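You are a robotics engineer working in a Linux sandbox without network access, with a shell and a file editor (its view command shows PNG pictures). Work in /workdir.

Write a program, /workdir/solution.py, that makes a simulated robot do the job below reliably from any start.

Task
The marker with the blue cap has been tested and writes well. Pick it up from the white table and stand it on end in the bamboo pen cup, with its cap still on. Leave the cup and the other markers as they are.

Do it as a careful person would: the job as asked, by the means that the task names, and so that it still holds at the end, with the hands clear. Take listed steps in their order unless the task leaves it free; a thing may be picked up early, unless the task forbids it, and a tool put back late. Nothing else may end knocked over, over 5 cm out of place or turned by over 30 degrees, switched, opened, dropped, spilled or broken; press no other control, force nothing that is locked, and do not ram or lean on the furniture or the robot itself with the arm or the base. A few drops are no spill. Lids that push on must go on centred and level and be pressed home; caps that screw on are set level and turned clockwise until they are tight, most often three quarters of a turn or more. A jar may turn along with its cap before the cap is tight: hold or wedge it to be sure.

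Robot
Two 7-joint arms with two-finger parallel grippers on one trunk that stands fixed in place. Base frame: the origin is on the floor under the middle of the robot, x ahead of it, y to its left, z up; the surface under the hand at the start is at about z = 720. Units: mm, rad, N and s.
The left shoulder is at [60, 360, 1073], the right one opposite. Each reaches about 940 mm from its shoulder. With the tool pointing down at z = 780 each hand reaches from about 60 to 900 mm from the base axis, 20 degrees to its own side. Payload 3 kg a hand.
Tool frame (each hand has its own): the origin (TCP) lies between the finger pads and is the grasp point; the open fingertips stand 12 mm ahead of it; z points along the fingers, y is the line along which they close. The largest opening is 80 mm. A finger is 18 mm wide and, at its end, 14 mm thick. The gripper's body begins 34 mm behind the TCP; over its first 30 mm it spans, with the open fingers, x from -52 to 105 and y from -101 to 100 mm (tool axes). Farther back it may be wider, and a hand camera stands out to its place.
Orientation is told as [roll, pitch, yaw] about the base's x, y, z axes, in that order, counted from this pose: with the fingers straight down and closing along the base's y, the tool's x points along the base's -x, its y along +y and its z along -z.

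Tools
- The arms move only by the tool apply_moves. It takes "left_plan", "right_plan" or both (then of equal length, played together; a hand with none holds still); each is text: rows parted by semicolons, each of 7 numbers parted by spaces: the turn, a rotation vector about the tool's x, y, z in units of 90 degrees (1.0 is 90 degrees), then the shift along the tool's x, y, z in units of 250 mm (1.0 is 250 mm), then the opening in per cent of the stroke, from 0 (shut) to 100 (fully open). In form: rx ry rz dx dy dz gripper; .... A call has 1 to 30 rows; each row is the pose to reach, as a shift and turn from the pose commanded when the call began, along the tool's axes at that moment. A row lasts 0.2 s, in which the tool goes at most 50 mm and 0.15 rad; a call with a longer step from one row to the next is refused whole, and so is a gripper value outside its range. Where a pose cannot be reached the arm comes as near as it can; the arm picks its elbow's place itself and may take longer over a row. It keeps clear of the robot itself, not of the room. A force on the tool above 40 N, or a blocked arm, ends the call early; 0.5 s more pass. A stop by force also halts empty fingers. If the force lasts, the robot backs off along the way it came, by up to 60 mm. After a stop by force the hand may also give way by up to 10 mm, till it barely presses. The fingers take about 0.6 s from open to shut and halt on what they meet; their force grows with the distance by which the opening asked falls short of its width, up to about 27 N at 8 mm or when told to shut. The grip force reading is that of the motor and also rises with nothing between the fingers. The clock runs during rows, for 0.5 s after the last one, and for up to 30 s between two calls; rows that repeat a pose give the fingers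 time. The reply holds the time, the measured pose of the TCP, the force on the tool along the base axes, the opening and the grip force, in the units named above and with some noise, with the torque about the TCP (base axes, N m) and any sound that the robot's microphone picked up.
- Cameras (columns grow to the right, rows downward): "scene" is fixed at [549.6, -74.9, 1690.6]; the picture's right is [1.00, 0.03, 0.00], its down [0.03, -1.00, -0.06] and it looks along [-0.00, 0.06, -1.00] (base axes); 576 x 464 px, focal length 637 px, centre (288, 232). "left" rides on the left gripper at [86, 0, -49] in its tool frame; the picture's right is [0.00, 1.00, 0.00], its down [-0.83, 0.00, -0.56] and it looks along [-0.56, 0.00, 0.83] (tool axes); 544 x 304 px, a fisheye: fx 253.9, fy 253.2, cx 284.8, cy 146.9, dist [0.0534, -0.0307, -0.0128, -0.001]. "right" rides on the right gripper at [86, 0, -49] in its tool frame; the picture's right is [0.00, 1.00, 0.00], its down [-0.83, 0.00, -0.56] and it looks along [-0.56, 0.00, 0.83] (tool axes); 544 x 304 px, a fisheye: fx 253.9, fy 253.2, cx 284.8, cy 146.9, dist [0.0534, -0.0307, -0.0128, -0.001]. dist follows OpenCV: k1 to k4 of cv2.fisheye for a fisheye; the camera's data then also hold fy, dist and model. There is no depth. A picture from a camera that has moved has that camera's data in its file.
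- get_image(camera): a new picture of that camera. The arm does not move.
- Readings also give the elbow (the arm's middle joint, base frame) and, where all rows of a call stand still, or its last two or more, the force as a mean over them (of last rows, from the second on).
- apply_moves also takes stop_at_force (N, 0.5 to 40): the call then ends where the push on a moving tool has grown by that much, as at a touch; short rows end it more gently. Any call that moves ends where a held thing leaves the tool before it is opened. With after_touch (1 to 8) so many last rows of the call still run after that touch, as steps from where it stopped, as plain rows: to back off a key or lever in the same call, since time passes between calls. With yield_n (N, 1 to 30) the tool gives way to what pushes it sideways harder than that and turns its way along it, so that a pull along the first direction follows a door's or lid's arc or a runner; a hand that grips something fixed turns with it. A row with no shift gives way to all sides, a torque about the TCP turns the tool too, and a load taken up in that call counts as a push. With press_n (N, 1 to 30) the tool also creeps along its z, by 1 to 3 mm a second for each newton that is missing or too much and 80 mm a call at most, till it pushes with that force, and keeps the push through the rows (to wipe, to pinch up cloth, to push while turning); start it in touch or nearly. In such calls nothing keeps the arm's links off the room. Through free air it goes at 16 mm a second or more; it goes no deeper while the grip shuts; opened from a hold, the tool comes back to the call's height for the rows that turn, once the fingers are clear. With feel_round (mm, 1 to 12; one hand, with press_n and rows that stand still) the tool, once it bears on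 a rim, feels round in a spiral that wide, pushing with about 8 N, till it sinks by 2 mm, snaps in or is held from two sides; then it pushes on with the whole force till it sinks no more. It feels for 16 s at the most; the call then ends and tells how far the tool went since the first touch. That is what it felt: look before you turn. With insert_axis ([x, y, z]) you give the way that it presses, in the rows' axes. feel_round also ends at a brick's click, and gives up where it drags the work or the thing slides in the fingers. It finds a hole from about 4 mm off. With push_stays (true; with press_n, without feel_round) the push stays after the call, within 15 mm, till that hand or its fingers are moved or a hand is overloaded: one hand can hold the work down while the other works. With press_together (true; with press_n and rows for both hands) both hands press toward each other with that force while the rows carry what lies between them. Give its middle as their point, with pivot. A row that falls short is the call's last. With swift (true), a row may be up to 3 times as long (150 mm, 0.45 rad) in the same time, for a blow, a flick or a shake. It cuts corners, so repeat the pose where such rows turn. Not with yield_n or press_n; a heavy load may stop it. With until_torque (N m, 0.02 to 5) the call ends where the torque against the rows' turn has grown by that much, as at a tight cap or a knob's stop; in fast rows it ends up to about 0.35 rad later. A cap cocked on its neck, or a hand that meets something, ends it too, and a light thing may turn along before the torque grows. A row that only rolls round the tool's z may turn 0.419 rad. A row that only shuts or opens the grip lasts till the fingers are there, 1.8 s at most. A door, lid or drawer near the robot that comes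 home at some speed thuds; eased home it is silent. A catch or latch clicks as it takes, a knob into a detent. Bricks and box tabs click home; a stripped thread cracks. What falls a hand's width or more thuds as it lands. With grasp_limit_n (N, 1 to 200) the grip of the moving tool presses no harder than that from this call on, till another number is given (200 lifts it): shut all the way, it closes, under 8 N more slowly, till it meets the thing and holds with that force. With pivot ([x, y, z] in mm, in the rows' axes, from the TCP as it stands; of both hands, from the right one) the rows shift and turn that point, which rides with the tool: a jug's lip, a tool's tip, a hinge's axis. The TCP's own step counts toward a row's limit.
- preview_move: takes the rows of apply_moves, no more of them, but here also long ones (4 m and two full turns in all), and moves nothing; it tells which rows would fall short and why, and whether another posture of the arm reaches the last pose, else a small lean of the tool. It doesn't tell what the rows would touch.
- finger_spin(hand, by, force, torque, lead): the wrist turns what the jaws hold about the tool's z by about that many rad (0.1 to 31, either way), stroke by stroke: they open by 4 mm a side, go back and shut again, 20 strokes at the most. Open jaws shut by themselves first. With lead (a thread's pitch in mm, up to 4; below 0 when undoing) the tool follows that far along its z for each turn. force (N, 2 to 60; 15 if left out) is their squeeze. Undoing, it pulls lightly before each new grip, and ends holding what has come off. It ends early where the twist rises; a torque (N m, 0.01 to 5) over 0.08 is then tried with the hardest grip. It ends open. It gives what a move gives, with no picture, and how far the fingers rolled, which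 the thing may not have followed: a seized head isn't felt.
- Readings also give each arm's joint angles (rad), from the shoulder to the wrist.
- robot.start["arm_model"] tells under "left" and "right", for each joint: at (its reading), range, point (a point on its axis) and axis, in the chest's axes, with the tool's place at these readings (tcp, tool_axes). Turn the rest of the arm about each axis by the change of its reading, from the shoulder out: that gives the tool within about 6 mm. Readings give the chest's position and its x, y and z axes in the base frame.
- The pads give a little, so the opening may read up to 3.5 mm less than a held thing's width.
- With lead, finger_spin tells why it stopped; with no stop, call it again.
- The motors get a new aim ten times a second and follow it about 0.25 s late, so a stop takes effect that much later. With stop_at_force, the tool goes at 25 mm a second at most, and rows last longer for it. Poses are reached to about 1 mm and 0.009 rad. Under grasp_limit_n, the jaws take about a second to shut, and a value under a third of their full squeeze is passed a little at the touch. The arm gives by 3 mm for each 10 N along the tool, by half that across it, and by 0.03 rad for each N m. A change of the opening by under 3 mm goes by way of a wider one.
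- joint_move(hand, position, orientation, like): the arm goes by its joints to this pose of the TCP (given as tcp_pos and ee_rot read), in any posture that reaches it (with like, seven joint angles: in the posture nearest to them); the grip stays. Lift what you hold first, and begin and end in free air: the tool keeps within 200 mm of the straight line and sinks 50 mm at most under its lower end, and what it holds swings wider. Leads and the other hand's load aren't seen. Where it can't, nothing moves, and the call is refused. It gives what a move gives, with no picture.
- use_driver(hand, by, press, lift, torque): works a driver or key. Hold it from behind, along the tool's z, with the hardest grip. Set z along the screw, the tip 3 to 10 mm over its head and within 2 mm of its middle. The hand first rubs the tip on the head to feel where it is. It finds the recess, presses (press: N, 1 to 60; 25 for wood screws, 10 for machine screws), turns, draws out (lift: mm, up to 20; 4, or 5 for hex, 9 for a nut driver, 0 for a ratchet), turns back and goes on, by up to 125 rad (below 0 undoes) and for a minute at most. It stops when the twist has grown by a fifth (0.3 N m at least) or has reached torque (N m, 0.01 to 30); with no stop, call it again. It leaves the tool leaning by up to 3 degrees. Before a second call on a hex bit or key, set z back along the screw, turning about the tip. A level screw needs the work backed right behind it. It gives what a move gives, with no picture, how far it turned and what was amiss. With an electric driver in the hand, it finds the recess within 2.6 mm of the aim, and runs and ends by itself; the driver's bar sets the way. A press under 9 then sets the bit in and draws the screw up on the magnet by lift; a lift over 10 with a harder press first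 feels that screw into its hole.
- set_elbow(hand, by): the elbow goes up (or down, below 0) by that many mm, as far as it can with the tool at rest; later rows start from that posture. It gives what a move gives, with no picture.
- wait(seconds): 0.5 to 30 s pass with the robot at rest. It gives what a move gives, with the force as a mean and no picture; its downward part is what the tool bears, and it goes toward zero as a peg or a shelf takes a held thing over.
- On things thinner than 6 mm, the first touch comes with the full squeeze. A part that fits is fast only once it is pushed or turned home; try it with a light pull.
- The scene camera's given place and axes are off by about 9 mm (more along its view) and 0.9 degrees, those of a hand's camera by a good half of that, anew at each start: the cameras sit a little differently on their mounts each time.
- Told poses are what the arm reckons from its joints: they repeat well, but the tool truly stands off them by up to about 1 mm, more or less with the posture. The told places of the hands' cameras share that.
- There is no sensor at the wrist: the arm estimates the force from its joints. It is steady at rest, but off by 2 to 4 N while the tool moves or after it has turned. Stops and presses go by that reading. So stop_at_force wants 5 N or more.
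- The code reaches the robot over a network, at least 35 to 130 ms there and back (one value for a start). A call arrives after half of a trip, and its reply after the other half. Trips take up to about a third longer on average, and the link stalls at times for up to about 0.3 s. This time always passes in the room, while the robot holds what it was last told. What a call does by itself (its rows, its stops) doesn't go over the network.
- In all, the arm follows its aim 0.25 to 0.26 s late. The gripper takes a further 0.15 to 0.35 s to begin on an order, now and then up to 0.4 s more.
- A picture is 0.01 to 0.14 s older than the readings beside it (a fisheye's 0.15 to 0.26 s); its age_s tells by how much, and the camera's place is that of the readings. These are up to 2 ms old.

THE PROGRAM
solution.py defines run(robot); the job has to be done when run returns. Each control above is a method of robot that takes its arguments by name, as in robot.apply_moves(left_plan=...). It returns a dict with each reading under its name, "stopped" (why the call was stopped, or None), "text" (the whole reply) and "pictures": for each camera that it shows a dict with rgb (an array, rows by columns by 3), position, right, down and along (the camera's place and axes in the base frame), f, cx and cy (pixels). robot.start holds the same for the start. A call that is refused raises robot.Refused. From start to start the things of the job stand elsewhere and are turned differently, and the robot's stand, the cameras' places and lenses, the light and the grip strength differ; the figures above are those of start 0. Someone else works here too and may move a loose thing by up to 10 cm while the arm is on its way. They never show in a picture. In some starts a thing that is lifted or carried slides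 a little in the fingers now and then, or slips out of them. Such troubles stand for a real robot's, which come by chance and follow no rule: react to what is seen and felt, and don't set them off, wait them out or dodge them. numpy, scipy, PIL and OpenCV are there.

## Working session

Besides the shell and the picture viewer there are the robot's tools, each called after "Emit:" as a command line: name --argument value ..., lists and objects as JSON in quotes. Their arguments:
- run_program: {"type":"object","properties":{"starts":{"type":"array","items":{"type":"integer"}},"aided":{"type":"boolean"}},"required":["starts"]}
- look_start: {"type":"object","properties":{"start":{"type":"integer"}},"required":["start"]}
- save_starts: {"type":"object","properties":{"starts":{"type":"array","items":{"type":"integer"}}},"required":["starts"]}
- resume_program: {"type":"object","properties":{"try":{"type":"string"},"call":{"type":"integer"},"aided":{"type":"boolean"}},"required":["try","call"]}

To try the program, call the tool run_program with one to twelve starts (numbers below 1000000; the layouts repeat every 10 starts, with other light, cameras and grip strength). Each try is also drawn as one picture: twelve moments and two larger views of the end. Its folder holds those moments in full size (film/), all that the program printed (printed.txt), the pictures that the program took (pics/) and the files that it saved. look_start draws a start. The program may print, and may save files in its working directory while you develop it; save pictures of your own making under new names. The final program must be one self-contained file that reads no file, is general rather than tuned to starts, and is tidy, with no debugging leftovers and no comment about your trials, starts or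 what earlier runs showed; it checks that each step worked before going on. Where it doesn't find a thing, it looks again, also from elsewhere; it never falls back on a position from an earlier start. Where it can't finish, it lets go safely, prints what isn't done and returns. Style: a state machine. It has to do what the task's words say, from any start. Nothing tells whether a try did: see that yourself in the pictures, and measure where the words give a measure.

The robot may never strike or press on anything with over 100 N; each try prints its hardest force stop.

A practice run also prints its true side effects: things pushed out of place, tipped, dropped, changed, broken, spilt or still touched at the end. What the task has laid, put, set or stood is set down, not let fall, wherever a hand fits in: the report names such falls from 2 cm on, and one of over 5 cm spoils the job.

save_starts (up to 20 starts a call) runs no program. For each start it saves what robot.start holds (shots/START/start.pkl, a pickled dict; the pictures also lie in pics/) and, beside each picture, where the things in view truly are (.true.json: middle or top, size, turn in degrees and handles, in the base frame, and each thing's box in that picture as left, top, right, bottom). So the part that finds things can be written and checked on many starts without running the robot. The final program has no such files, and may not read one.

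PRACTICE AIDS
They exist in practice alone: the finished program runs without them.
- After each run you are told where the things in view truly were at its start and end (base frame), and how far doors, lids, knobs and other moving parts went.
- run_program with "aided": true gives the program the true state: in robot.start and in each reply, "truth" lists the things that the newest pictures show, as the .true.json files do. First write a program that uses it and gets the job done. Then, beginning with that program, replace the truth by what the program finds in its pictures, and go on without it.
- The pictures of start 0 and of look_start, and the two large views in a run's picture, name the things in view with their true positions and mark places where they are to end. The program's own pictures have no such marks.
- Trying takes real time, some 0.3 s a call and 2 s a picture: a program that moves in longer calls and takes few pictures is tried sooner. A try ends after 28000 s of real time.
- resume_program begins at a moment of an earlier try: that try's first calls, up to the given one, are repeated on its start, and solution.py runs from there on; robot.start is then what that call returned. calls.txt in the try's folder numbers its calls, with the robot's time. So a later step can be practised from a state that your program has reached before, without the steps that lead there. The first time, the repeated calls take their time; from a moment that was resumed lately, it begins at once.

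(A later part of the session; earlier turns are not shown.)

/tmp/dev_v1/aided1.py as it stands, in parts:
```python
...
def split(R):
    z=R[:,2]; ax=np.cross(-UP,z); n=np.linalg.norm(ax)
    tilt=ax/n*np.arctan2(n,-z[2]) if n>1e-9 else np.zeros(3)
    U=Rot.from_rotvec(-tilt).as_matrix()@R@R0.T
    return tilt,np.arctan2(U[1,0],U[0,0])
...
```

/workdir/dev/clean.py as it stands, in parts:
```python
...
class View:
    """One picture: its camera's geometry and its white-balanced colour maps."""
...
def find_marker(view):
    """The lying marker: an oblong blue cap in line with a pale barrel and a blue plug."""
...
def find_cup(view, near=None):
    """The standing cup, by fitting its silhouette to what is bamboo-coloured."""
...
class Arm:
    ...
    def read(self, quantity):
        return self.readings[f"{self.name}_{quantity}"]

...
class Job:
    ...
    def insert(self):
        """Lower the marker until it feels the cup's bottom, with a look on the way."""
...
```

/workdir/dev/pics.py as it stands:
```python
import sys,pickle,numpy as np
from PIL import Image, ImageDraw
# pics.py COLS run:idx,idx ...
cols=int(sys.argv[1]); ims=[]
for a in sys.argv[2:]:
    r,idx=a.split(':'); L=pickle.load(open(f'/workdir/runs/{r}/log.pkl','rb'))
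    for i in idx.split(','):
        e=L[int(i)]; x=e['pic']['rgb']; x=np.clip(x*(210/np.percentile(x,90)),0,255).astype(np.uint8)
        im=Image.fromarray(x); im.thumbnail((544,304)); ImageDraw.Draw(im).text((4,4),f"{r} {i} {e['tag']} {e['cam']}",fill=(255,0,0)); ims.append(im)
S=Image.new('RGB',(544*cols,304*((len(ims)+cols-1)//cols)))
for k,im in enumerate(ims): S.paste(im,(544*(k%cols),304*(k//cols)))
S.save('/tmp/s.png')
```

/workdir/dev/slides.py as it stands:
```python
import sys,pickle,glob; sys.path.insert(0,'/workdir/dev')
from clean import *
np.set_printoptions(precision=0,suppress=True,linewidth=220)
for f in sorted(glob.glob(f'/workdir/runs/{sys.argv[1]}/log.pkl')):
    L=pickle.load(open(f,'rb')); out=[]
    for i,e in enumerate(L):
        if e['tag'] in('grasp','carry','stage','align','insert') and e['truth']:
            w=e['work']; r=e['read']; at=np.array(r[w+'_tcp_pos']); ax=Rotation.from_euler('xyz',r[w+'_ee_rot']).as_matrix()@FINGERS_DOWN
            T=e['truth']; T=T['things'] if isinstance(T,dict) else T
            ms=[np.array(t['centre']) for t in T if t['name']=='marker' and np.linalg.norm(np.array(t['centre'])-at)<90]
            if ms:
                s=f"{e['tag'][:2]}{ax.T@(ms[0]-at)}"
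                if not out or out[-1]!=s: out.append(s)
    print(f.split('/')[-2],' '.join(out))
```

Emit:
run_program --starts '[60,61,62,63,64,65,66,67,68,69]' --aided true

```text
start 60: the program ran to its end; ended at 83 s after 66 calls; force stops 0; side effects: none; picture: runs/014_start60/film.png
truly, at the start (base frame, mm): marker middle [534.0, 0.0, 728.0], turned -90.0 degrees; pen cup middle [735.0, -34.0, 773.0], turned 11.0 degrees; refill pot cap middle [505.0, -225.0, 772.0], turned -2.0 degrees; refill pot cap middle [510.0, -305.0, 772.0], turned -16.0 degrees; ink refill pot middle [505.0, -225.0, 748.0], turned -2.0 degrees; refill pot cap middle [500.0, -385.0, 772.0], turned -32.0 degrees; ink refill pot middle [510.0, -305.0, 748.0], turned -16.0 degrees; ink refill pot middle [500.0, -385.0, 748.0], turned -32.0 degrees; marker cap middle [619.0, -315.0, 729.0], turned -30.0 degrees; marker middle [647.0, -267.0, 728.0], turned -30.0 degrees; marker cap middle [479.0, 0.0, 729.0], turned -90.0 degrees; ruler middle [488.0, 290.0, 721.0], turned -88.0 degrees
truly, at the end (base frame, mm): marker middle [734.0, -31.0, 795.0], turned 63.0 degrees; pen cup middle [735.0, -34.0, 773.0], turned 11.0 degrees; marker cap middle [734.0, -31.0, 850.0], turned 63.0 degrees; refill pot cap middle [505.0, -225.0, 772.0], turned -2.0 degrees; refill pot cap middle [510.0, -305.0, 772.0], turned -16.0 degrees; marker middle [647.0, -267.0, 728.0], turned -30.0 degrees; ink refill pot middle [505.0, -225.0, 748.0], turned -2.0 degrees; marker cap middle [619.0, -315.0, 729.0], turned -30.0 degrees; ink refill pot middle [510.0, -305.0, 748.0], turned -16.0 degrees; refill pot cap middle [500.0, -385.0, 772.0], turned -32.0 degrees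; ink refill pot middle [500.0, -385.0, 748.0], turned -32.0 degrees; paper strip middle [731.0, 276.0, 724.0], its own corners [[582.0, 322.0, 720.0], [583.0, 229.0, 738.0], [880.0, 232.0, 733.0], [879.0, 326.0, 720.0]], 100% lying open; ruler middle [488.0, 290.0, 721.0], turned -88.0 degrees; marker cap middle [556.0, 438.0, 729.0], turned -70.0 degrees; marker middle [608.0, 457.0, 728.0], turned -70.0 degrees
INJECT survey [60, -70]
Setback: the marker is not where it was seen
The blue marker stands in the pen cup.

start 61: the program ran to its end; ended at 92 s after 72 calls; force stops 0; side effects: none; picture: runs/014_start61/film.png
truly, at the start (base frame, mm): marker middle [534.0, 50.0, 728.0], turned -90.0 degrees; pen cup middle [716.0, 171.0, 773.0], turned -113.0 degrees; refill pot cap middle [505.0, -175.0, 772.0], turned -2.0 degrees; refill pot cap middle [510.0, -255.0, 772.0], turned -16.0 degrees; ink refill pot middle [505.0, -175.0, 748.0], turned -2.0 degrees; ink refill pot middle [510.0, -255.0, 748.0], turned -16.0 degrees; refill pot cap middle [500.0, -335.0, 772.0], turned -32.0 degrees; marker middle [647.0, -217.0, 728.0], turned -30.0 degrees; ruler middle [488.0, 340.0, 721.0], turned -88.0 degrees; marker cap middle [619.0, -265.0, 729.0], turned -30.0 degrees; ink refill pot middle [500.0, -335.0, 748.0], turned -32.0 degrees; marker cap middle [479.0, 50.0, 729.0], turned -90.0 degrees; marker cap middle [556.0, 489.0, 729.0], turned -70.0 degrees; marker middle [608.0, 508.0, 728.0], turned -70.0 degrees
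truly, at the end (base frame, mm): marker middle [729.0, 171.0, 794.0], turned 64.0 degrees; pen cup middle [716.0, 171.0, 773.0], turned -113.0 degrees; marker cap middle [743.0, 167.0, 848.0], turned 64.0 degrees; paper strip middle [731.0, 326.0, 724.0], its own corners [[582.0, 372.0, 720.0], [583.0, 279.0, 738.0], [880.0, 282.0, 733.0], [879.0, 376.0, 720.0]], 100% lying open; marker middle [647.0, -217.0, 728.0], turned -30.0 degrees; ruler middle [488.0, 340.0, 721.0], turned -88.0 degrees; refill pot cap middle [510.0, -255.0, 772.0], turned -16.0 degrees; ink refill pot middle [510.0, -255.0, 748.0], turned -16.0 degrees; marker cap middle [619.0, -265.0, 729.0], turned -30.0 degrees; marker cap middle [556.0, 489.0, 729.0], turned -70.0 degrees; marker middle [608.0, 508.0, 728.0], turned -70.0 degrees; marker cap middle [649.0, 550.0, 729.0], turned -90.0 degrees; ink refill pot middle [500.0, -335.0, 748.0], turned -32.0 degrees; marker middle [704.0, 550.0, 728.0], turned -90.0 degrees; edge clip middle [936.0, 408.0, 711.0], turned -90.0 degrees; marker cap middle [541.0, 618.0, 732.0], turned 2.0 degrees
INJECT grasp [0, -24]
Setback: the hand came down on something
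The blue marker stands in the pen cup.

start 62: the program ran to its end; ended at 96 s after 77 calls; force stops 0; side effects: none; picture: runs/014_start62/film.png
truly, at the start (base frame, mm): marker middle [534.0, -50.0, 728.0], turned -90.0 degrees; pen cup middle [717.0, -104.0, 773.0], turned 22.0 degrees; refill pot cap middle [505.0, -275.0, 772.0], turned -2.0 degrees; paper strip middle [731.0, 226.0, 724.0], its own corners [[582.0, 272.0, 720.0], [583.0, 179.0, 738.0], [880.0, 182.0, 733.0], [879.0, 276.0, 720.0]], 100% lying open; refill pot cap middle [510.0, -355.0, 772.0], turned -16.0 degrees; ruler middle [488.0, 240.0, 721.0], turned -88.0 degrees; refill pot cap middle [500.0, -435.0, 772.0], turned -32.0 degrees; ink refill pot middle [505.0, -275.0, 748.0], turned -2.0 degrees; ink refill pot middle [510.0, -355.0, 748.0], turned -16.0 degrees; marker cap middle [556.0, 388.0, 729.0], turned -70.0 degrees; marker cap middle [479.0, -50.0, 729.0], turned -90.0 degrees; ink refill pot middle [500.0, -435.0, 748.0], turned -32.0 degrees; marker middle [608.0, 407.0, 728.0], turned -70.0 degrees
truly, at the end (base frame, mm): marker middle [710.0, -104.0, 795.0], turned 51.0 degrees; pen cup middle [717.0, -104.0, 773.0], turned 22.0 degrees; refill pot cap middle [505.0, -275.0, 772.0], turned -2.0 degrees; refill pot cap middle [510.0, -355.0, 772.0], turned -16.0 degrees; marker cap middle [710.0, -104.0, 850.0], turned 51.0 degrees; ink refill pot middle [505.0, -275.0, 748.0], turned -2.0 degrees; marker middle [647.0, -317.0, 728.0], turned -30.0 degrees; ink refill pot middle [510.0, -355.0, 748.0], turned -16.0 degrees; marker cap middle [619.0, -365.0, 729.0], turned -30.0 degrees; refill pot cap middle [500.0, -435.0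, 772.0], turned -32.0 degrees; ink refill pot middle [500.0, -435.0, 748.0], turned -32.0 degrees; paper strip middle [731.0, 226.0, 724.0], its own corners [[582.0, 272.0, 720.0], [583.0, 179.0, 738.0], [880.0, 182.0, 733.0], [879.0, 276.0, 720.0]], 100% lying open; ruler middle [488.0, 240.0, 721.0], turned -88.0 degrees; marker cap middle [556.0, 388.0, 729.0], turned -70.0 degrees
INJECT grasp [10, 60]
Setback: the fingers missed the marker
The blue marker stands in the pen cup.

start 63: the program ran to its end; ended at 68 s after 53 calls; force stops 0; side effects: none; picture: runs/014_start63/film.png
truly, at the start (base frame, mm): marker middle [534.0, -50.0, 728.0], turned -90.0 degrees; pen cup middle [752.0, 41.0, 773.0], turned -124.0 degrees; refill pot cap middle [505.0, -275.0, 772.0], turned -2.0 degrees; ruler middle [488.0, 240.0, 721.0], turned -88.0 degrees; refill pot cap middle [510.0, -355.0, 772.0], turned -16.0 degrees; ink refill pot middle [505.0, -275.0, 748.0], turned -2.0 degrees; ink refill pot middle [510.0, -355.0, 748.0], turned -16.0 degrees; marker cap middle [556.0, 388.0, 729.0], turned -70.0 degrees; marker middle [647.0, -317.0, 728.0], turned -30.0 degrees; marker cap middle [479.0, -50.0, 729.0], turned -90.0 degrees; refill pot cap middle [500.0, -435.0, 772.0], turned -32.0 degrees; marker cap middle [619.0, -365.0, 729.0], turned -30.0 degrees; paper strip middle [731.0, 226.0, 724.0], its own corners [[582.0, 272.0, 720.0], [583.0, 179.0, 738.0], [880.0, 182.0, 733.0], [879.0, 276.0, 720.0]], 100% lying open; marker middle [608.0, 407.0, 728.0], turned -70.0 degrees; ink refill pot middle [500.0, -435.0, 748.0], turned -32.0 degrees
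truly, at the end (base frame, mm): marker middle [753.0, 44.0, 795.0], turned 122.0 degrees; pen cup middle [752.0, 41.0, 773.0], turned -124.0 degrees; marker cap middle [753.0, 44.0, 850.0], turned 122.0 degrees; paper strip middle [731.0, 226.0, 724.0], its own corners [[582.0, 272.0, 720.0], [583.0, 179.0, 738.0], [880.0, 182.0, 733.0], [879.0, 276.0, 720.0]], 100% lying open; marker middle [608.0, 407.0, 728.0], turned -70.0 degrees; marker cap middle [556.0, 388.0, 729.0], turned -70.0 degrees; ruler middle [488.0, 240.0, 721.0], turned -88.0 degrees; marker cap middle [649.0, 450.0, 729.0], turned -90.0 degrees; marker middle [704.0, 450.0, 728.0], turned -90.0 degrees; refill pot cap middle [505.0, -275.0, 772.0], turned -2.0 degrees; marker middle [647.0, -317.0, 728.0], turned -30.0 degrees; ink refill pot middle [505.0, -275.0, 748.0], turned -2.0 degrees; marker cap middle [541.0, 518.0, 732.0], turned 2.0 degrees; edge clip middle [936.0, 308.0, 711.0], turned -90.0 degrees; refill pot cap middle [510.0, -355.0, 772.0], turned -16.0 degrees; marker middle [508.0, 567.0, 731.0], turned -2.0 degrees
INJECT pivot ['carry', 4, 1]
The blue marker stands in the pen cup.

start 64: the program ran to its end; ended at 143 s after 106 calls; force stops 1, the hardest at 40 N; side effects: none; picture: runs/014_start64/film.png
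truly, at the start (base frame, mm): marker middle [534.0, 50.0, 728.0], turned -90.0 degrees; pen cup middle [822.0, -117.0, 773.0], turned -20.0 degrees; refill pot cap middle [510.0, -255.0, 772.0], turned -16.0 degrees; refill pot cap middle [500.0, -335.0, 772.0], turned -32.0 degrees; refill pot cap middle [505.0, -175.0, 772.0], turned -2.0 degrees; ink refill pot middle [510.0, -255.0, 748.0], turned -16.0 degrees; ink refill pot middle [500.0, -335.0, 748.0], turned -32.0 degrees; ink refill pot middle [505.0, -175.0, 748.0], turned -2.0 degrees; marker cap middle [619.0, -265.0, 729.0], turned -30.0 degrees; marker middle [647.0, -217.0, 728.0], turned -30.0 degrees; ruler middle [488.0, 340.0, 721.0], turned -88.0 degrees; marker cap middle [479.0, 50.0, 729.0], turned -90.0 degrees
truly, at the end (base frame, mm): marker middle [815.0, -121.0, 795.0], turned 42.0 degrees; pen cup middle [822.0, -117.0, 773.0], turned -20.0 degrees; marker cap middle [815.0, -121.0, 850.0], turned 42.0 degrees; marker cap middle [619.0, -265.0, 729.0], turned -30.0 degrees; marker middle [647.0, -217.0, 728.0], turned -30.0 degrees; refill pot cap middle [500.0, -335.0, 772.0], turned -32.0 degrees; refill pot cap middle [510.0, -255.0, 772.0], turned -16.0 degrees; ink refill pot middle [500.0, -335.0, 748.0], turned -32.0 degrees; ink refill pot middle [510.0, -255.0, 748.0], turned -16.0 degrees; refill pot cap middle [505.0, -175.0, 772.0], turned -2.0 degrees; ink refill pot middle [505.0, -175.0, 748.0], turned -2.0 degrees; paper strip middle [731.0, 326.0, 724.0], its own corners [[582.0, 372.0, 720.0], [583.0, 279.0, 738.0], [880.0, 282.0, 733.0], [879.0, 376.0, 720.0]], 100% lying open
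INJECT setback ['insert']
Setback: forced
The blue marker stands in the pen cup.

start 65: the program ran to its end; ended at 61 s after 51 calls; force stops 0; side effects: none; picture: runs/014_start65/film.png
truly, at the start (base frame, mm): marker middle [534.0, 0.0, 728.0], turned -90.0 degrees; pen cup middle [893.0, -9.0, 773.0], turned -101.0 degrees; refill pot cap middle [505.0, -225.0, 772.0], turned -2.0 degrees; refill pot cap middle [510.0, -305.0, 772.0], turned -16.0 degrees; ink refill pot middle [505.0, -225.0, 748.0], turned -2.0 degrees; ink refill pot middle [510.0, -305.0, 748.0], turned -16.0 degrees; refill pot cap middle [500.0, -385.0, 772.0], turned -32.0 degrees; ruler middle [488.0, 290.0, 721.0], turned -88.0 degrees; marker cap middle [479.0, 0.0, 729.0], turned -90.0 degrees; ink refill pot middle [500.0, -385.0, 748.0], turned -32.0 degrees; marker middle [647.0, -267.0, 728.0], turned -30.0 degrees; paper strip middle [731.0, 276.0, 724.0], its own corners [[582.0, 322.0, 720.0], [583.0, 229.0, 738.0], [880.0, 232.0, 733.0], [879.0, 326.0, 720.0]], 100% lying open; marker cap middle [619.0, -315.0, 729.0], turned -30.0 degrees; marker cap middle [556.0, 438.0, 729.0], turned -70.0 degrees; marker middle [608.0, 457.0, 728.0], turned -70.0 degrees; marker cap middle [649.0, 500.0, 729.0], turned -90.0 degrees
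truly, at the end (base frame, mm): marker middle [886.0, -15.0, 795.0], turned 110.0 degrees; pen cup middle [893.0, -9.0, 773.0], turned -101.0 degrees; marker cap middle [886.0, -15.0, 850.0], turned 110.0 degrees; paper strip middle [731.0, 276.0, 724.0], its own corners [[582.0, 322.0, 720.0], [583.0, 229.0, 738.0], [880.0, 232.0, 733.0], [879.0, 326.0, 720.0]], 100% lying open; marker middle [647.0, -267.0, 728.0], turned -30.0 degrees; edge clip middle [936.0, 358.0, 711.0], turned -90.0 degrees; marker cap middle [619.0, -315.0, 729.0], turned -30.0 degrees; refill pot cap middle [505.0, -225.0, 772.0], turned -2.0 degrees; ruler middle [488.0, 290.0, 721.0], turned -88.0 degrees; marker middle [704.0, 500.0, 728.0], turned -90.0 degrees; ink refill pot middle [505.0, -225.0, 748.0], turned -2.0 degrees; refill pot cap middle [510.0, -305.0, 772.0], turned -16.0 degrees; marker cap middle [556.0, 438.0, 729.0], turned -70.0 degrees; ink refill pot middle [510.0, -305.0, 748.0], turned -16.0 degrees; refill pot cap middle [500.0, -385.0, 772.0], turned -32.0 degrees
INJECT grip [2]
The blue marker stands in the pen cup.

start 66: the program ran to its end; ended at 182 s after 250 calls; force stops 0; side effects: none; picture: runs/014_start66/film.png
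truly, at the start (base frame, mm): marker middle [584.0, 50.0, 728.0], turned -90.0 degrees; pen cup middle [817.0, -26.0, 773.0], turned -111.0 degrees; refill pot cap middle [560.0, -255.0, 772.0], turned -16.0 degrees; refill pot cap middle [555.0, -175.0, 772.0], turned -2.0 degrees; refill pot cap middle [550.0, -335.0, 772.0], turned -32.0 degrees; ink refill pot middle [560.0, -255.0, 748.0], turned -16.0 degrees; ink refill pot middle [555.0, -175.0, 748.0], turned -2.0 degrees; marker cap middle [669.0, -265.0, 729.0], turned -30.0 degrees; marker middle [697.0, -217.0, 728.0], turned -30.0 degrees; ink refill pot middle [550.0, -335.0, 748.0], turned -32.0 degrees; ruler middle [538.0, 340.0, 721.0], turned -88.0 degrees
truly, at the end (base frame, mm): marker middle [584.0, 50.0, 728.0], turned -90.0 degrees; pen cup middle [817.0, -26.0, 773.0], turned -111.0 degrees; refill pot cap middle [550.0, -335.0, 772.0], turned -32.0 degrees; refill pot cap middle [560.0, -255.0, 772.0], turned -16.0 degrees; ink refill pot middle [550.0, -335.0, 748.0], turned -32.0 degrees; refill pot cap middle [555.0, -175.0, 772.0], turned -2.0 degrees; ink refill pot middle [560.0, -255.0, 748.0], turned -16.0 degrees; ruler middle [538.0, 340.0, 721.0], turned -88.0 degrees; ink refill pot middle [555.0, -175.0, 748.0], turned -2.0 degrees; marker cap middle [606.0, 488.0, 729.0], turned -70.0 degrees; marker cap middle [669.0, -265.0, 729.0], turned -30.0 degrees
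INJECT grip [3]
Setback: the marker cannot be reached with this grip
Setback: the marker cannot be reached with this grip
Setback: the marker cannot be reached with this grip
Setback: the marker cannot be reached with this grip
Setback: the marker cannot be reached with this grip
Setback: the marker cannot be reached with this grip
Setback: the marker cannot be reached with this grip
Setback: the marker cannot be reached with this grip
Setback: the marker cannot be reached with this grip
Setback: the marker cannot be reached with this grip
Setback: the marker cannot be reached with this grip
Setback: the marker cannot be reached with this grip
Setback: the marker cannot be reached with this grip
Not done: the blue marker does not stand in the pen cup; the marker cannot be reached with this grip

start 67: the program ran to its end; ended at 93 s after 78 calls; force stops 0; side effects: none; picture: runs/014_start67/film.png
truly, at the start (base frame, mm): marker middle [534.0, 50.0, 728.0], turned -90.0 degrees; pen cup middle [706.0, 142.0, 773.0], turned -13.0 degrees; ruler middle [488.0, 340.0, 721.0], turned -88.0 degrees; refill pot cap middle [505.0, -175.0, 772.0], turned -2.0 degrees; refill pot cap middle [510.0, -255.0, 772.0], turned -16.0 degrees; marker cap middle [556.0, 488.0, 729.0], turned -70.0 degrees; ink refill pot middle [505.0, -175.0, 748.0], turned -2.0 degrees; refill pot cap middle [500.0, -335.0, 772.0], turned -32.0 degrees; ink refill pot middle [510.0, -255.0, 748.0], turned -16.0 degrees; marker middle [647.0, -217.0, 728.0], turned -30.0 degrees; marker cap middle [619.0, -265.0, 729.0], turned -30.0 degrees; marker middle [608.0, 507.0, 728.0], turned -70.0 degrees; paper strip middle [731.0, 326.0, 724.0], its own corners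 [[582.0, 372.0, 720.0], [583.0, 279.0, 738.0], [880.0, 282.0, 733.0], [879.0, 376.0, 720.0]], 100% lying open; marker cap middle [479.0, 50.0, 729.0], turned -90.0 degrees; ink refill pot middle [500.0, -335.0, 748.0], turned -32.0 degrees; marker cap middle [649.0, 550.0, 729.0], turned -90.0 degrees
truly, at the end (base frame, mm): marker middle [702.0, 141.0, 795.0], turned 124.0 degrees; pen cup middle [706.0, 142.0, 773.0], turned -13.0 degrees; marker cap middle [702.0, 141.0, 850.0], turned 124.0 degrees; ruler middle [488.0, 340.0, 721.0], turned -88.0 degrees; paper strip middle [731.0, 326.0, 724.0], its own corners [[582.0, 372.0, 720.0], [583.0, 279.0, 738.0], [880.0, 282.0, 733.0], [879.0, 376.0, 720.0]], 100% lying open; marker cap middle [556.0, 488.0, 729.0], turned -70.0 degrees; marker middle [608.0, 507.0, 728.0], turned -70.0 degrees; refill pot cap middle [505.0, -175.0, 772.0], turned -2.0 degrees; marker cap middle [649.0, 550.0, 729.0], turned -90.0 degrees; ink refill pot middle [505.0, -175.0, 748.0], turned -2.0 degrees; marker middle [704.0, 550.0, 728.0], turned -90.0 degrees; marker middle [647.0, -217.0, 728.0], turned -30.0 degrees; marker cap middle [541.0, 618.0, 732.0], turned 2.0 degrees; refill pot cap middle [510.0, -255.0, 772.0], turned -16.0 degrees; marker cap middle [619.0, -265.0, 729.0], turned -30.0 degrees; ink refill pot middle [510.0, -255.0, 748.0], turned -16.0 degrees
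INJECT cup ['insert', -10, -34]
The marker did not go in freely.
The cup has been moved.
The blue marker stands in the pen cup.

start 68: the program ran to its end; ended at 85 s after 78 calls; force stops 0; side effects: none; picture: runs/014_start68/film.png
truly, at the start (base frame, mm): marker middle [584.0, -50.0, 728.0], turned -90.0 degrees; pen cup middle [747.0, -97.0, 773.0], turned 66.0 degrees; refill pot cap middle [555.0, -275.0, 772.0], turned -2.0 degrees; refill pot cap middle [560.0, -355.0, 772.0], turned -16.0 degrees; ruler middle [538.0, 240.0, 721.0], turned -88.0 degrees; ink refill pot middle [555.0, -275.0, 748.0], turned -2.0 degrees; marker cap middle [606.0, 388.0, 729.0], turned -70.0 degrees; refill pot cap middle [550.0, -435.0, 772.0], turned -32.0 degrees; ink refill pot middle [560.0, -355.0, 748.0], turned -16.0 degrees; marker middle [658.0, 407.0, 728.0], turned -70.0 degrees; paper strip middle [781.0, 226.0, 724.0], its own corners [[632.0, 272.0, 720.0], [633.0, 179.0, 738.0], [930.0, 182.0, 733.0], [929.0, 276.0, 720.0]], 100% lying open; marker middle [697.0, -317.0, 728.0], turned -30.0 degrees; marker cap middle [669.0, -365.0, 729.0], turned -30.0 degrees; ink refill pot middle [550.0, -435.0, 748.0], turned -32.0 degrees; marker cap middle [699.0, 450.0, 729.0], turned -90.0 degrees; marker middle [754.0, 450.0, 728.0], turned -90.0 degrees
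truly, at the end (base frame, mm): marker middle [750.0, -99.0, 795.0], turned 58.0 degrees; pen cup middle [747.0, -97.0, 773.0], turned 66.0 degrees; refill pot cap middle [555.0, -275.0, 772.0], turned -2.0 degrees; refill pot cap middle [560.0, -355.0, 772.0], turned -16.0 degrees; marker cap middle [750.0, -99.0, 850.0], turned 58.0 degrees; ink refill pot middle [555.0, -275.0, 748.0], turned -2.0 degrees; ink refill pot middle [560.0, -355.0, 748.0], turned -16.0 degrees; marker middle [697.0, -317.0, 728.0], turned -30.0 degrees; marker cap middle [669.0, -365.0, 729.0], turned -30.0 degrees; refill pot cap middle [550.0, -435.0, 772.0], turned -32.0 degrees; ink refill pot middle [550.0, -435.0, 748.0], turned -32.0 degrees; paper strip middle [781.0, 226.0, 724.0], its own corners [[632.0, 272.0, 720.0], [633.0, 179.0, 738.0], [930.0, 182.0, 733.0], [929.0, 276.0, 720.0]], 100% lying open; ruler middle [538.0, 240.0, 721.0], turned -88.0 degrees; marker cap middle [606.0, 388.0, 729.0], turned -70.0 degrees
INJECT cup ['insert', 30, 65]
The marker did not go in freely.
The cup has been moved.
The blue marker stands in the pen cup.

start 69: the program crashed; ended at 43 s after 48 calls; force stops 0; side effects: none; picture: runs/014_start69/film.png
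truly, at the start (base frame, mm): marker middle [584.0, 0.0, 728.0], turned -90.0 degrees; pen cup middle [810.0, 56.0, 773.0], turned 59.0 degrees; refill pot cap middle [555.0, -225.0, 772.0], turned -2.0 degrees; refill pot cap middle [560.0, -305.0, 772.0], turned -16.0 degrees; refill pot cap middle [550.0, -385.0, 772.0], turned -32.0 degrees; ink refill pot middle [555.0, -225.0, 748.0], turned -2.0 degrees; ink refill pot middle [560.0, -305.0, 748.0], turned -16.0 degrees; marker cap middle [669.0, -315.0, 729.0], turned -30.0 degrees; marker middle [697.0, -267.0, 728.0], turned -30.0 degrees; ink refill pot middle [550.0, -385.0, 748.0], turned -32.0 degrees; ruler middle [538.0, 290.0, 721.0], turned -88.0 degrees
truly, at the end (base frame, mm): marker middle [584.0, 0.0, 728.0], turned -90.0 degrees; pen cup middle [810.0, 56.0, 773.0], turned 59.0 degrees; refill pot cap middle [560.0, -305.0, 772.0], turned -16.0 degrees; refill pot cap middle [550.0, -385.0, 772.0], turned -32.0 degrees; refill pot cap middle [555.0, -225.0, 772.0], turned -2.0 degrees; ink refill pot middle [560.0, -305.0, 748.0], turned -16.0 degrees; ink refill pot middle [550.0, -385.0, 748.0], turned -32.0 degrees; ink refill pot middle [555.0, -225.0, 748.0], turned -2.0 degrees; ruler middle [538.0, 290.0, 721.0], turned -88.0 degrees; marker cap middle [606.0, 439.0, 729.0], turned -70.0 degrees; marker cap middle [669.0, -315.0, 729.0], turned -30.0 degrees; marker middle [658.0, 458.0, 728.0], turned -70.0 degrees; marker middle [697.0, -267.0, 728.0], turned -30.0 degrees; marker cap middle [591.0, 568.0, 732.0], turned 2.0 degrees
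INJECT blind []
Traceback (most recent call last):
  File "solution.py", line 911, in run
    try: job.run()
         ~~~~~~~^^
  File "solution.py", line 559, in run
    state = state()
  File "solution.py", line 908, in g
    return inject(rec,job,n,trail) or f()
                                      ~^^
  File "solution.py", line 860, in give_up
    if self.still_held():
       ~~~~~~~~~~~~~~~^^
  File "solution.py", line 579, in still_held
    self.readings.update(self.robot.wait(seconds=0.5))
                         ~~~~~~~~~~~~~~~^^^^^^^^^^^^^
  File "solution.py", line 893, in call
    s.last=r; h=kw.get('hand') or ([k[:-5] for k in kw if k.endswith('_plan')] or [s.job.worker.name])[0]
                                                                                   ^^^^^^^^^^^^^^^^^
AttributeError: 'NoneType' object has no attribute 'name'
```

```bash
cd /workdir; sed -i "s/or \[s.job.worker.name\])\[0\]/or [s.job.worker.name if s.job.worker else 'left'])[0]/" dev/wrap.py; for d in runs/014_*; do echo $d $(cat $d/trail.txt | cut -c1-260); done; python3 dev/slides.py '014_start6[35]'; grep -n -A22 "INJECT" runs/014_start64/notes.txt | cut -c1-300; grep -n -A4 "^GRASP" runs/014_start65/notes.txt | cut -c1-250;  grep -n -A8 "^APPROACH" runs/014_start66/notes.txt | head -12 | cut -c1-250
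```

```text
runs/014_start60 park survey plan approach park survey plan approach approach grasp lift carry stage align align insert release verify finish
runs/014_start61 park survey plan approach approach grasp park survey plan approach approach grasp lift carry stage align align insert release verify finish
runs/014_start62 park survey plan approach approach grasp park survey plan approach approach grasp lift carry stage align align insert release verify finish
runs/014_start63 park survey plan approach approach grasp lift carry stage align align insert release verify finish
runs/014_start64 park survey plan approach approach grasp lift carry stage align align insert lay_down park survey plan approach approach grasp lift carry stage align align insert release verify finish
runs/014_start65 park survey plan approach approach grasp lift carry stage align align insert release verify finish
runs/014_start66 park survey plan approach park survey plan approach park survey plan approach park survey plan approach park survey plan approach park survey plan approach park survey plan approach park survey plan approach park survey plan approach park survey plan approach
runs/014_start67 park survey plan approach approach grasp lift carry stage align align insert align follow_cup carry stage align align insert release verify finish
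runs/014_start68 park survey plan approach approach grasp lift carry stage align align insert align follow_cup carry stage align align insert release verify finish
runs/014_start69 park survey give_up
014_start63 gr[43. -1. 38.] ca[42. -0. 36.] st[41. -0. 36.] st[42. -0. 37.] st[41. -0. 37.] al[41. -1. 37.] in[42. -0. 37.]
014_start65 gr[39.  1. 42.] ca[38.  2. 42.] ca[38.  1. 41.] st[36.  0. 41.] st[36. -0. 42.] al[36. -0. 41.] al[36.  1. 41.] in[35.  0. 41.]
54:>> INJECT setback ['insert']
55->> Setback: forced
56-    wait left t 47.7 [812.1, -120.9, 993.5] [0.494, 0.984, 0.059, 1.176, -0.382, -0.016, 0.314] F [4.6, -1.7, 4.5] open 15.4 23.4 
57-LAY_DOWN | marker (array([468.  ,  53.59]), -0.1) cup [ 819.06 -125.09] wall 969 grip (True, 33) hold (array([ 8.23, -0.  , 16.68]), np.float64(57.0), 119) veer 0.0
58-    preview right_plan every row is in reach
59-    apply_moves right t 49.2 [686.7, -364.3, 1033.9] [0.045, 0.213, -0.204, 1.986, 0.92, 0.951, -1.843] F [1.7, 2.2, -0.4] open 80.1 0.0 
60-    joint_move right t 52.6 [440.4, -330.2, 1080.3] [0.058, -0.52, 0.017, 2.562, 0.014, 1.103, 0.066] F [1.6, 1.1, 0.8] open 80.1 0.1 
61-    preview left_plan every row is in reach
62-    apply_moves left t 58.0 [484.8, 47.2, 977.4] [0.642, -0.031, -0.031, 2.487, -1.049, 0.34, -1.485] F [1.1, -0.2, -1.5] open 15.4 22.9 
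63-    apply_moves left t 58.8 [469.7, 53.7, 975.6] [0.653, -0.068, -0.021, 2.525, -1.042, 0.38, -1.585] F [1.6, -2.3, -0.2] open 15.4 23.4 
64-    wait left t 60.0 [469.7, 53.5, 975.8] [0.653, -0.066, -0.021, 2.524, -1.042, 0.38, -1.583] F [1.3, -1.7, -0.5] open 15.4 23.4 
65-    apply_moves left t 65.2 [469.6, 54.4, 861.0] [0.642, 0.239, -0.042, 2.417, -1.597, 0.302, -1.018] F [0.8, 0.2, 1.7] open 15.4 23.1 
66-    apply_moves left t 70.4 [469.6, 54.1, 745.7] [0.621, 0.565, -0.002, 2.243, -1.993, 0.347, -0.585] F [-1.1, -0.1, -2.8] open 15.4 23.4 
67-    apply_moves left t 71.4 [469.4, 53.1, 736.1] [0.618, 0.593, 0.007, 2.229, -2.033, 0.365, -0.541] F [-0.8, -0.5, 2.2] open 15.4 22.7 
68-    apply_moves left t 72.9 [469.4, 53.2, 736.2] [0.618, 0.593, 0.007, 2.229, -2.033, 0.363, -0.541] F [-0.1, -0.6, 0.9] open 46.5 0.1 
69-PARK | marker (array([468.  ,  53.59]), -0.1) cup [ 819.06 -125.09] wall 969 grip (True, 33) hold (array([ 8.23, -0.  , 16.68]), np.float64(57.0), 119) veer 0.0
70-    preview right_plan every row is in reach
71-    apply_moves right t 75.2 [439.9, -329.9, 1079.9] [0.058, -0.527, 0.021, 2.569, 0.01, 1.094, 0.07] F [0.4, 0.5, 0.0] open 80.1 0.1 
72-    preview left_plan every row is in reach
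73-    apply_moves left t 77.8 [430.1, 53.7, 1026.0] [0.757, -0.267, -0.031, 2.604, -0.855, 0.506, -1.716] F [-1.3, 0.8, 0.0] open 46.5 0.0 
74-    joint_move left t 80.8 [439.6, 330.7, 1080.1] [-0.325, -0.562, 0.365, 2.56, 0.216, 1.121, -0.106] F [-0.7, -2.0, 5.3] open 46.5 0.0 
75-SURVEY | marker (array([468.  ,  53.59]), -0.1) cup [ 819.06 -125.09] wall 969 grip (True, 33) hold (array([ 8.23, -0.  , 16.68]), np.float64(57.0), 119) veer 0.0
76-    picture scene 13
23:GRASP | marker (array([477.27,   3.32]), 0.1) cup [912.36 -14.39] wall 944 grip (True, 40) hold None veer None
24-    apply_moves right t 20.5 [479.2, 3.4, 742.1] [0.539, 0.646, 0.208, 2.154, -1.955, 0.581, -0.613] F [-0.3, -1.1, -0.9] open 46.0 0.0 
25-    apply_moves right t 22.9 [478.4, 3.2, 734.2] [0.545, 0.665, 0.206, 2.145, -1.99, 0.592, -0.585] F [0.4, 0.6, -0.8] open 46.0 0.0 stopped in row 10 (right hand): the force on the tool changed by as much as was asked; the commanded pose now lies
26-    apply_moves right t 23.7 [478.4, 3.1, 735.4] [0.545, 0.663, 0.206, 2.147, -1.986, 0.592, -0.586] F [0.2, 0.9, -1.2] open 46.0 0.1 
27-    apply_moves right t 25.2 [478.4, 3.1, 735.4] [0.545, 0.661, 0.206, 2.149, -1.986, 0.592, -0.586] F [0.3, 0.9, -1.2] open 15.8 31.7 
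15:APPROACH | marker (array([530.37,  65.82]), -0.3) cup [819.08 -27.58] wall 1001 grip (False, 40) hold None veer None
16-    picture left 3
17->> Setback: the marker cannot be reached with this grip
18-    wait left t 9.9 [632.3, 65.6, 876.7] [0.291, 1.014, 0.176, 0.993, 0.126, 1.787, 0.415] F [2.6, -0.4, -2.5] open 45.9 0.0 
19-PARK | marker (array([529.47,  43.1 ]), 1.3) cup [819.08 -27.58] wall 1001 grip (False, 40) hold None veer None
20-    preview right_plan every row is in reach
21-    apply_moves right t 12.1 [440.1, -330.7, 1080.1] [0.082, -0.522, -0.005, 2.564, -0.003, 1.1, 0.077] F [0.5, -0.9, -0.5] open 79.9 0.1 
22-    preview left_plan left hand would fall short: row 2 (row 2: the arm is stretched; short by 69.0 mm and 0.0 rad; no clear posture
23-    preview left_plan left hand would fall short: row 2 (row 2: the arm is stretched; short by 16.0 mm and 0.0 rad; no clear posture
--
40:APPROACH | marker (array([530.06,  65.8 ]), -0.6) cup [818.75 -26.43] wall 1001 grip (False, 40) hold None veer None
41-    picture left 7
```

```bash
cd /workdir; grep -n -B6 -A4 "stopped in" runs/014_start64/notes.txt | grep -v "picture" | awk 'length>0' | grep -n -i -B5 -A3 "40\|limit\|blocked\|overload" | grep -v "changed by as much" | cut -c1-330 | head -40; echo; grep "stopped" runs/014_start64/notes.txt | cut -c1-330
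```

```text
10---
11-88-    apply_moves left t 91.0 [470.2, 59.5, 876.1] [-0.045, 0.237, 0.648, 2.445, -1.625, 0.429, -1.087] F [0.4, 0.4, 0.0] open 46.5 0.1 
12-89-    apply_moves left t 94.8 [469.8, 58.5, 797.0] [0.019, 0.489, 0.586, 2.36, -1.902, 0.545, -0.869] F [-0.8, 1.0, 0.1] open 46.5 0.0 
13-90-APPROACH | marker (array([468.16,  58.91]), -0.5) cup [ 821.61 -119.1 ] wall 969 grip (True, 33) hold (array([ 8.23, -0.  , 16.68]), np.float64(57.0), 119) veer 0.0
14-92-GRASP | marker (array([468.26,  57.15]), -0.6) cup [ 821.61 -119.1 ] wall 969 grip (True, 33) hold (array([ 8.23, -0.  , 16.68]), np.float64(57.0), 119) veer 0.0
15:93-    apply_moves left t 98.0 [469.7, 56.6, 740.8] [0.044, 0.665, 0.562, 2.29, -2.065, 0.632, -0.754] F [0.1, -1.3, 3.1] open 46.5 0.1 
16:94:    apply_moves left t 99.8 [470.1, 57.0, 735.2] [0.049, 0.681, 0.557, 2.281, -2.077, 0.639, -0.745] F [1.1, 0.9, -0.3] open 46.5 0.0 stops so far: 1, the hardest at 40 N | stopped in row 6 (left hand): the force on the tool passed its limit at 40 N (the readings are from after the stop); the co
17:95-    apply_moves left t 100.8 [469.9, 56.8, 736.1] [0.049, 0.679, 0.557, 2.283, -2.075, 0.639, -0.747] F [0.8, 0.9, -1.0] open 46.5 0.1 stops so far: 1, the hardest at 40 N
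18:96-    apply_moves left t 102.2 [469.9, 56.8, 736.0] [0.049, 0.679, 0.557, 2.283, -2.073, 0.639, -0.747] F [0.6, 0.9, -1.3] open 15.4 22.8 stops so far: 1, the hardest at 40 N
19-98-LIFT | marker (array([468.26,  57.15]), -0.6) cup [ 821.61 -119.1 ] wall 969 grip (True, 33) hold (array([-4.34, -0.  ,  6.68]), np.float64(57.0), 119) veer 0.0
20---
21-121-    preview left_plan every row is in reach
22-122-INSERT | marker (array([468.26,  57.15]), -0.6) cup [ 819.27 -124.97] wall 969 grip (True, 33) hold (array([ 9.06, -0.  , 17.24]), np.float64(57.0), 119) veer 0.0
23:123-    apply_moves left t 127.0 [810.7, -119.8, 932.7] [0.351, 1.138, 0.234, 1.019, -1.075, 0.021, 0.84] F [-1.1, -0.3, 1.3] open 15.4 22.7 stops so far: 1, the hardest at 40 N
24:125-    wait left t 128.3 [810.9, -119.6, 933.1] [0.349, 1.138, 0.236, 1.019, -1.075, 0.021, 0.838] F [-0.7, 0.1, 1.1] open 15.4 23.2 stops so far: 1, the hardest at 40 N
25:126-    apply_moves left t 130.9 [806.7, -117.4, 884.4] [0.403, 1.223, 0.124, 0.956, -1.096, -0.045, 0.927] F [-0.1, 1.7, 1.7] open 15.4 23.3 stops so far: 1, the hardest at 40 N
28-129-RELEASE | marker (array([468.26,  57.15]), -0.6) cup [ 819.27 -124.97] wall 969 grip (True, 33) hold (array([ 9.06, -0.  , 17.24]), np.float64(57.0), 119) veer 0.0
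29:130-    apply_moves left t 137.8 [806.2, -116.4, 859.3] [0.424, 1.29, 0.079, 0.897, -1.082, -0.077, 0.953] F [0.2, -0.6, -1.6] open 30.4 0.0 stops so far: 1, the hardest at 40 N
30:131-    apply_moves left t 140.5 [805.6, -116.9, 932.9] [0.374, 1.108, 0.173, 1.061, -1.059, -0.023, 0.869] F [0.0, -1.4, -3.3] open 30.4 0.0 stops so far: 1, the hardest at 40 N
31:132-    apply_moves left t 142.7 [737.1, 5.8, 993.8] [-0.007, 0.623, 0.456, 1.758, -0.953, 0.065, 0.628] F [0.2, -3.4, -2.6] open 30.4 0.1 stops so far: 1, the hardest at 40 N

    apply_moves left t 24.2 [470.1, 53.5, 735.1] [0.466, 0.6, 0.161, 2.241, -2.03, 0.443, -0.599] F [0.5, -0.1, 0.2] open 46.2 0.2 stopped in row 7 (left hand): the force on the tool changed by as much as was asked; the commanded pose now lies on the row's line, as far along as the tool got
    apply_moves left t 99.8 [470.1, 57.0, 735.2] [0.049, 0.681, 0.557, 2.281, -2.077, 0.639, -0.745] F [1.1, 0.9, -0.3] open 46.5 0.0 stops so far: 1, the hardest at 40 N | stopped in row 6 (left hand): the force on the tool passed its limit at 40 N (the readings are from after the stop); the co
    apply_moves left t 134.9 [806.7, -117.0, 859.8] [0.421, 1.288, 0.093, 0.899, -1.084, -0.063, 0.937] F [-0.4, 0.0, 0.0] open 15.4 22.4 stops so far: 1, the hardest at 40 N | stopped in row 17 (left hand): the force on the tool changed by as much as was asked; the commanded pose now lies on the ro
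    apply_moves left t 136.4 [806.4, -116.3, 859.7] [0.428, 1.288, 0.072, 0.897, -1.086, -0.073, 0.956] F [0.4, -0.1, 0.4] open 15.4 23.0 stops so far: 1, the hardest at 40 N | stopped in row 4 (left hand): the force on the tool changed by as much as was asked; the commanded pose now lies on the row
```

```bash
cd /workdir; cat > /tmp/a.py <<'E'
import glob,re,numpy as np
out=[]
for f in sorted(glob.glob('runs/0[01]*/notes.txt')):
    L=open(f).read().split('\n')
    for i,l in enumerate(L):
        if l.startswith('GRASP') and 'stopped' in L[i+2] and 'grip (True, 33)' in l:
            z=[float(re.search(r'\[([^\]]*)\]',x).group(1).split(',')[2]) for x in L[i+1:i+4]]
            out.append(z+[int(re.search(r'row (\d+)',L[i+2]).group(1))])
out=np.array(out); print(len(out),out.mean(0),out.std(0),out.min(0),out.max(0)); print(np.sort(out[:,1]))
E
python3 /tmp/a.py; grep -l "hardest" runs/*/notes.txt
```

```text
59 [741.45932203 735.20847458 736.51016949   7.40677966] [0.39962637 0.34801526 0.39303035 0.71588855] [740.6 734.5 735.7   6. ] [742.3 736.2 737.4   9. ]
[734.5 734.6 734.6 734.7 734.7 734.8 734.8 734.9 734.9 734.9 734.9 734.9
 734.9 735.  735.  735.  735.  735.  735.1 735.1 735.1 735.1 735.1 735.1
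 735.1 735.1 735.1 735.1 735.2 735.2 735.2 735.2 735.2 735.2 735.2 735.2
 735.2 735.3 735.3 735.3 735.3 735.3 735.4 735.4 735.4 735.4 735.5 735.5
 735.5 735.5 735.6 735.6 735.6 735.7 735.8 735.9 735.9 736.  736.2]
runs/014_start64/notes.txt
```

```bash
cd /workdir; cat > /tmp/a.py <<'E'
import sys,pickle; sys.path.insert(0,'/workdir/dev')
from clean import *
L=pickle.load(open('/workdir/runs/014_start69/log.pkl','rb'))
for i,e in enumerate(L):
    v=View(e['pic']); m=find_marker(v); c=find_cup(v); print(i,e['cam'],v.origin.round(),m and (m.cap.round(),round(np.degrees(m.bearing))),c and c.foot.round())
E
python3 /tmp/a.py; python3 dev/pics.py 3 014_start69:1,3,4,5,6,7,8,9,10
```

```text
0 scene [ 368.  -31. 1652.] (array([543., -18., 728.]), 0) [823.  37. 720.]
1 left [ 354.  330. 1128.] (array([536.,   5., 728.]), 1) [821.  61. 720.]
2 right [ 354. -330. 1129.] None [809.  44. 720.]
3 left [ 333.   60. 1129.] (array([534.,   6., 728.]), 1) [818.  65. 720.]
4 right [ 334.  -59. 1129.] None [813.  51. 720.]
5 left [ 594.  120. 1129.] None [820.  62. 720.]
6 right [ 594. -120. 1130.] None [819.  51. 720.]
7 left [ 554.  480. 1129.] (array([537.,   4., 728.]), 1) [821.  58. 720.]
8 right [ 554. -481. 1129.] (array([540., -14., 728.]), 1) [816.  45. 720.]
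9 left [ 213.  201. 1128.] None [813.  66. 720.]
10 right [ 214. -199. 1130.] None None
```

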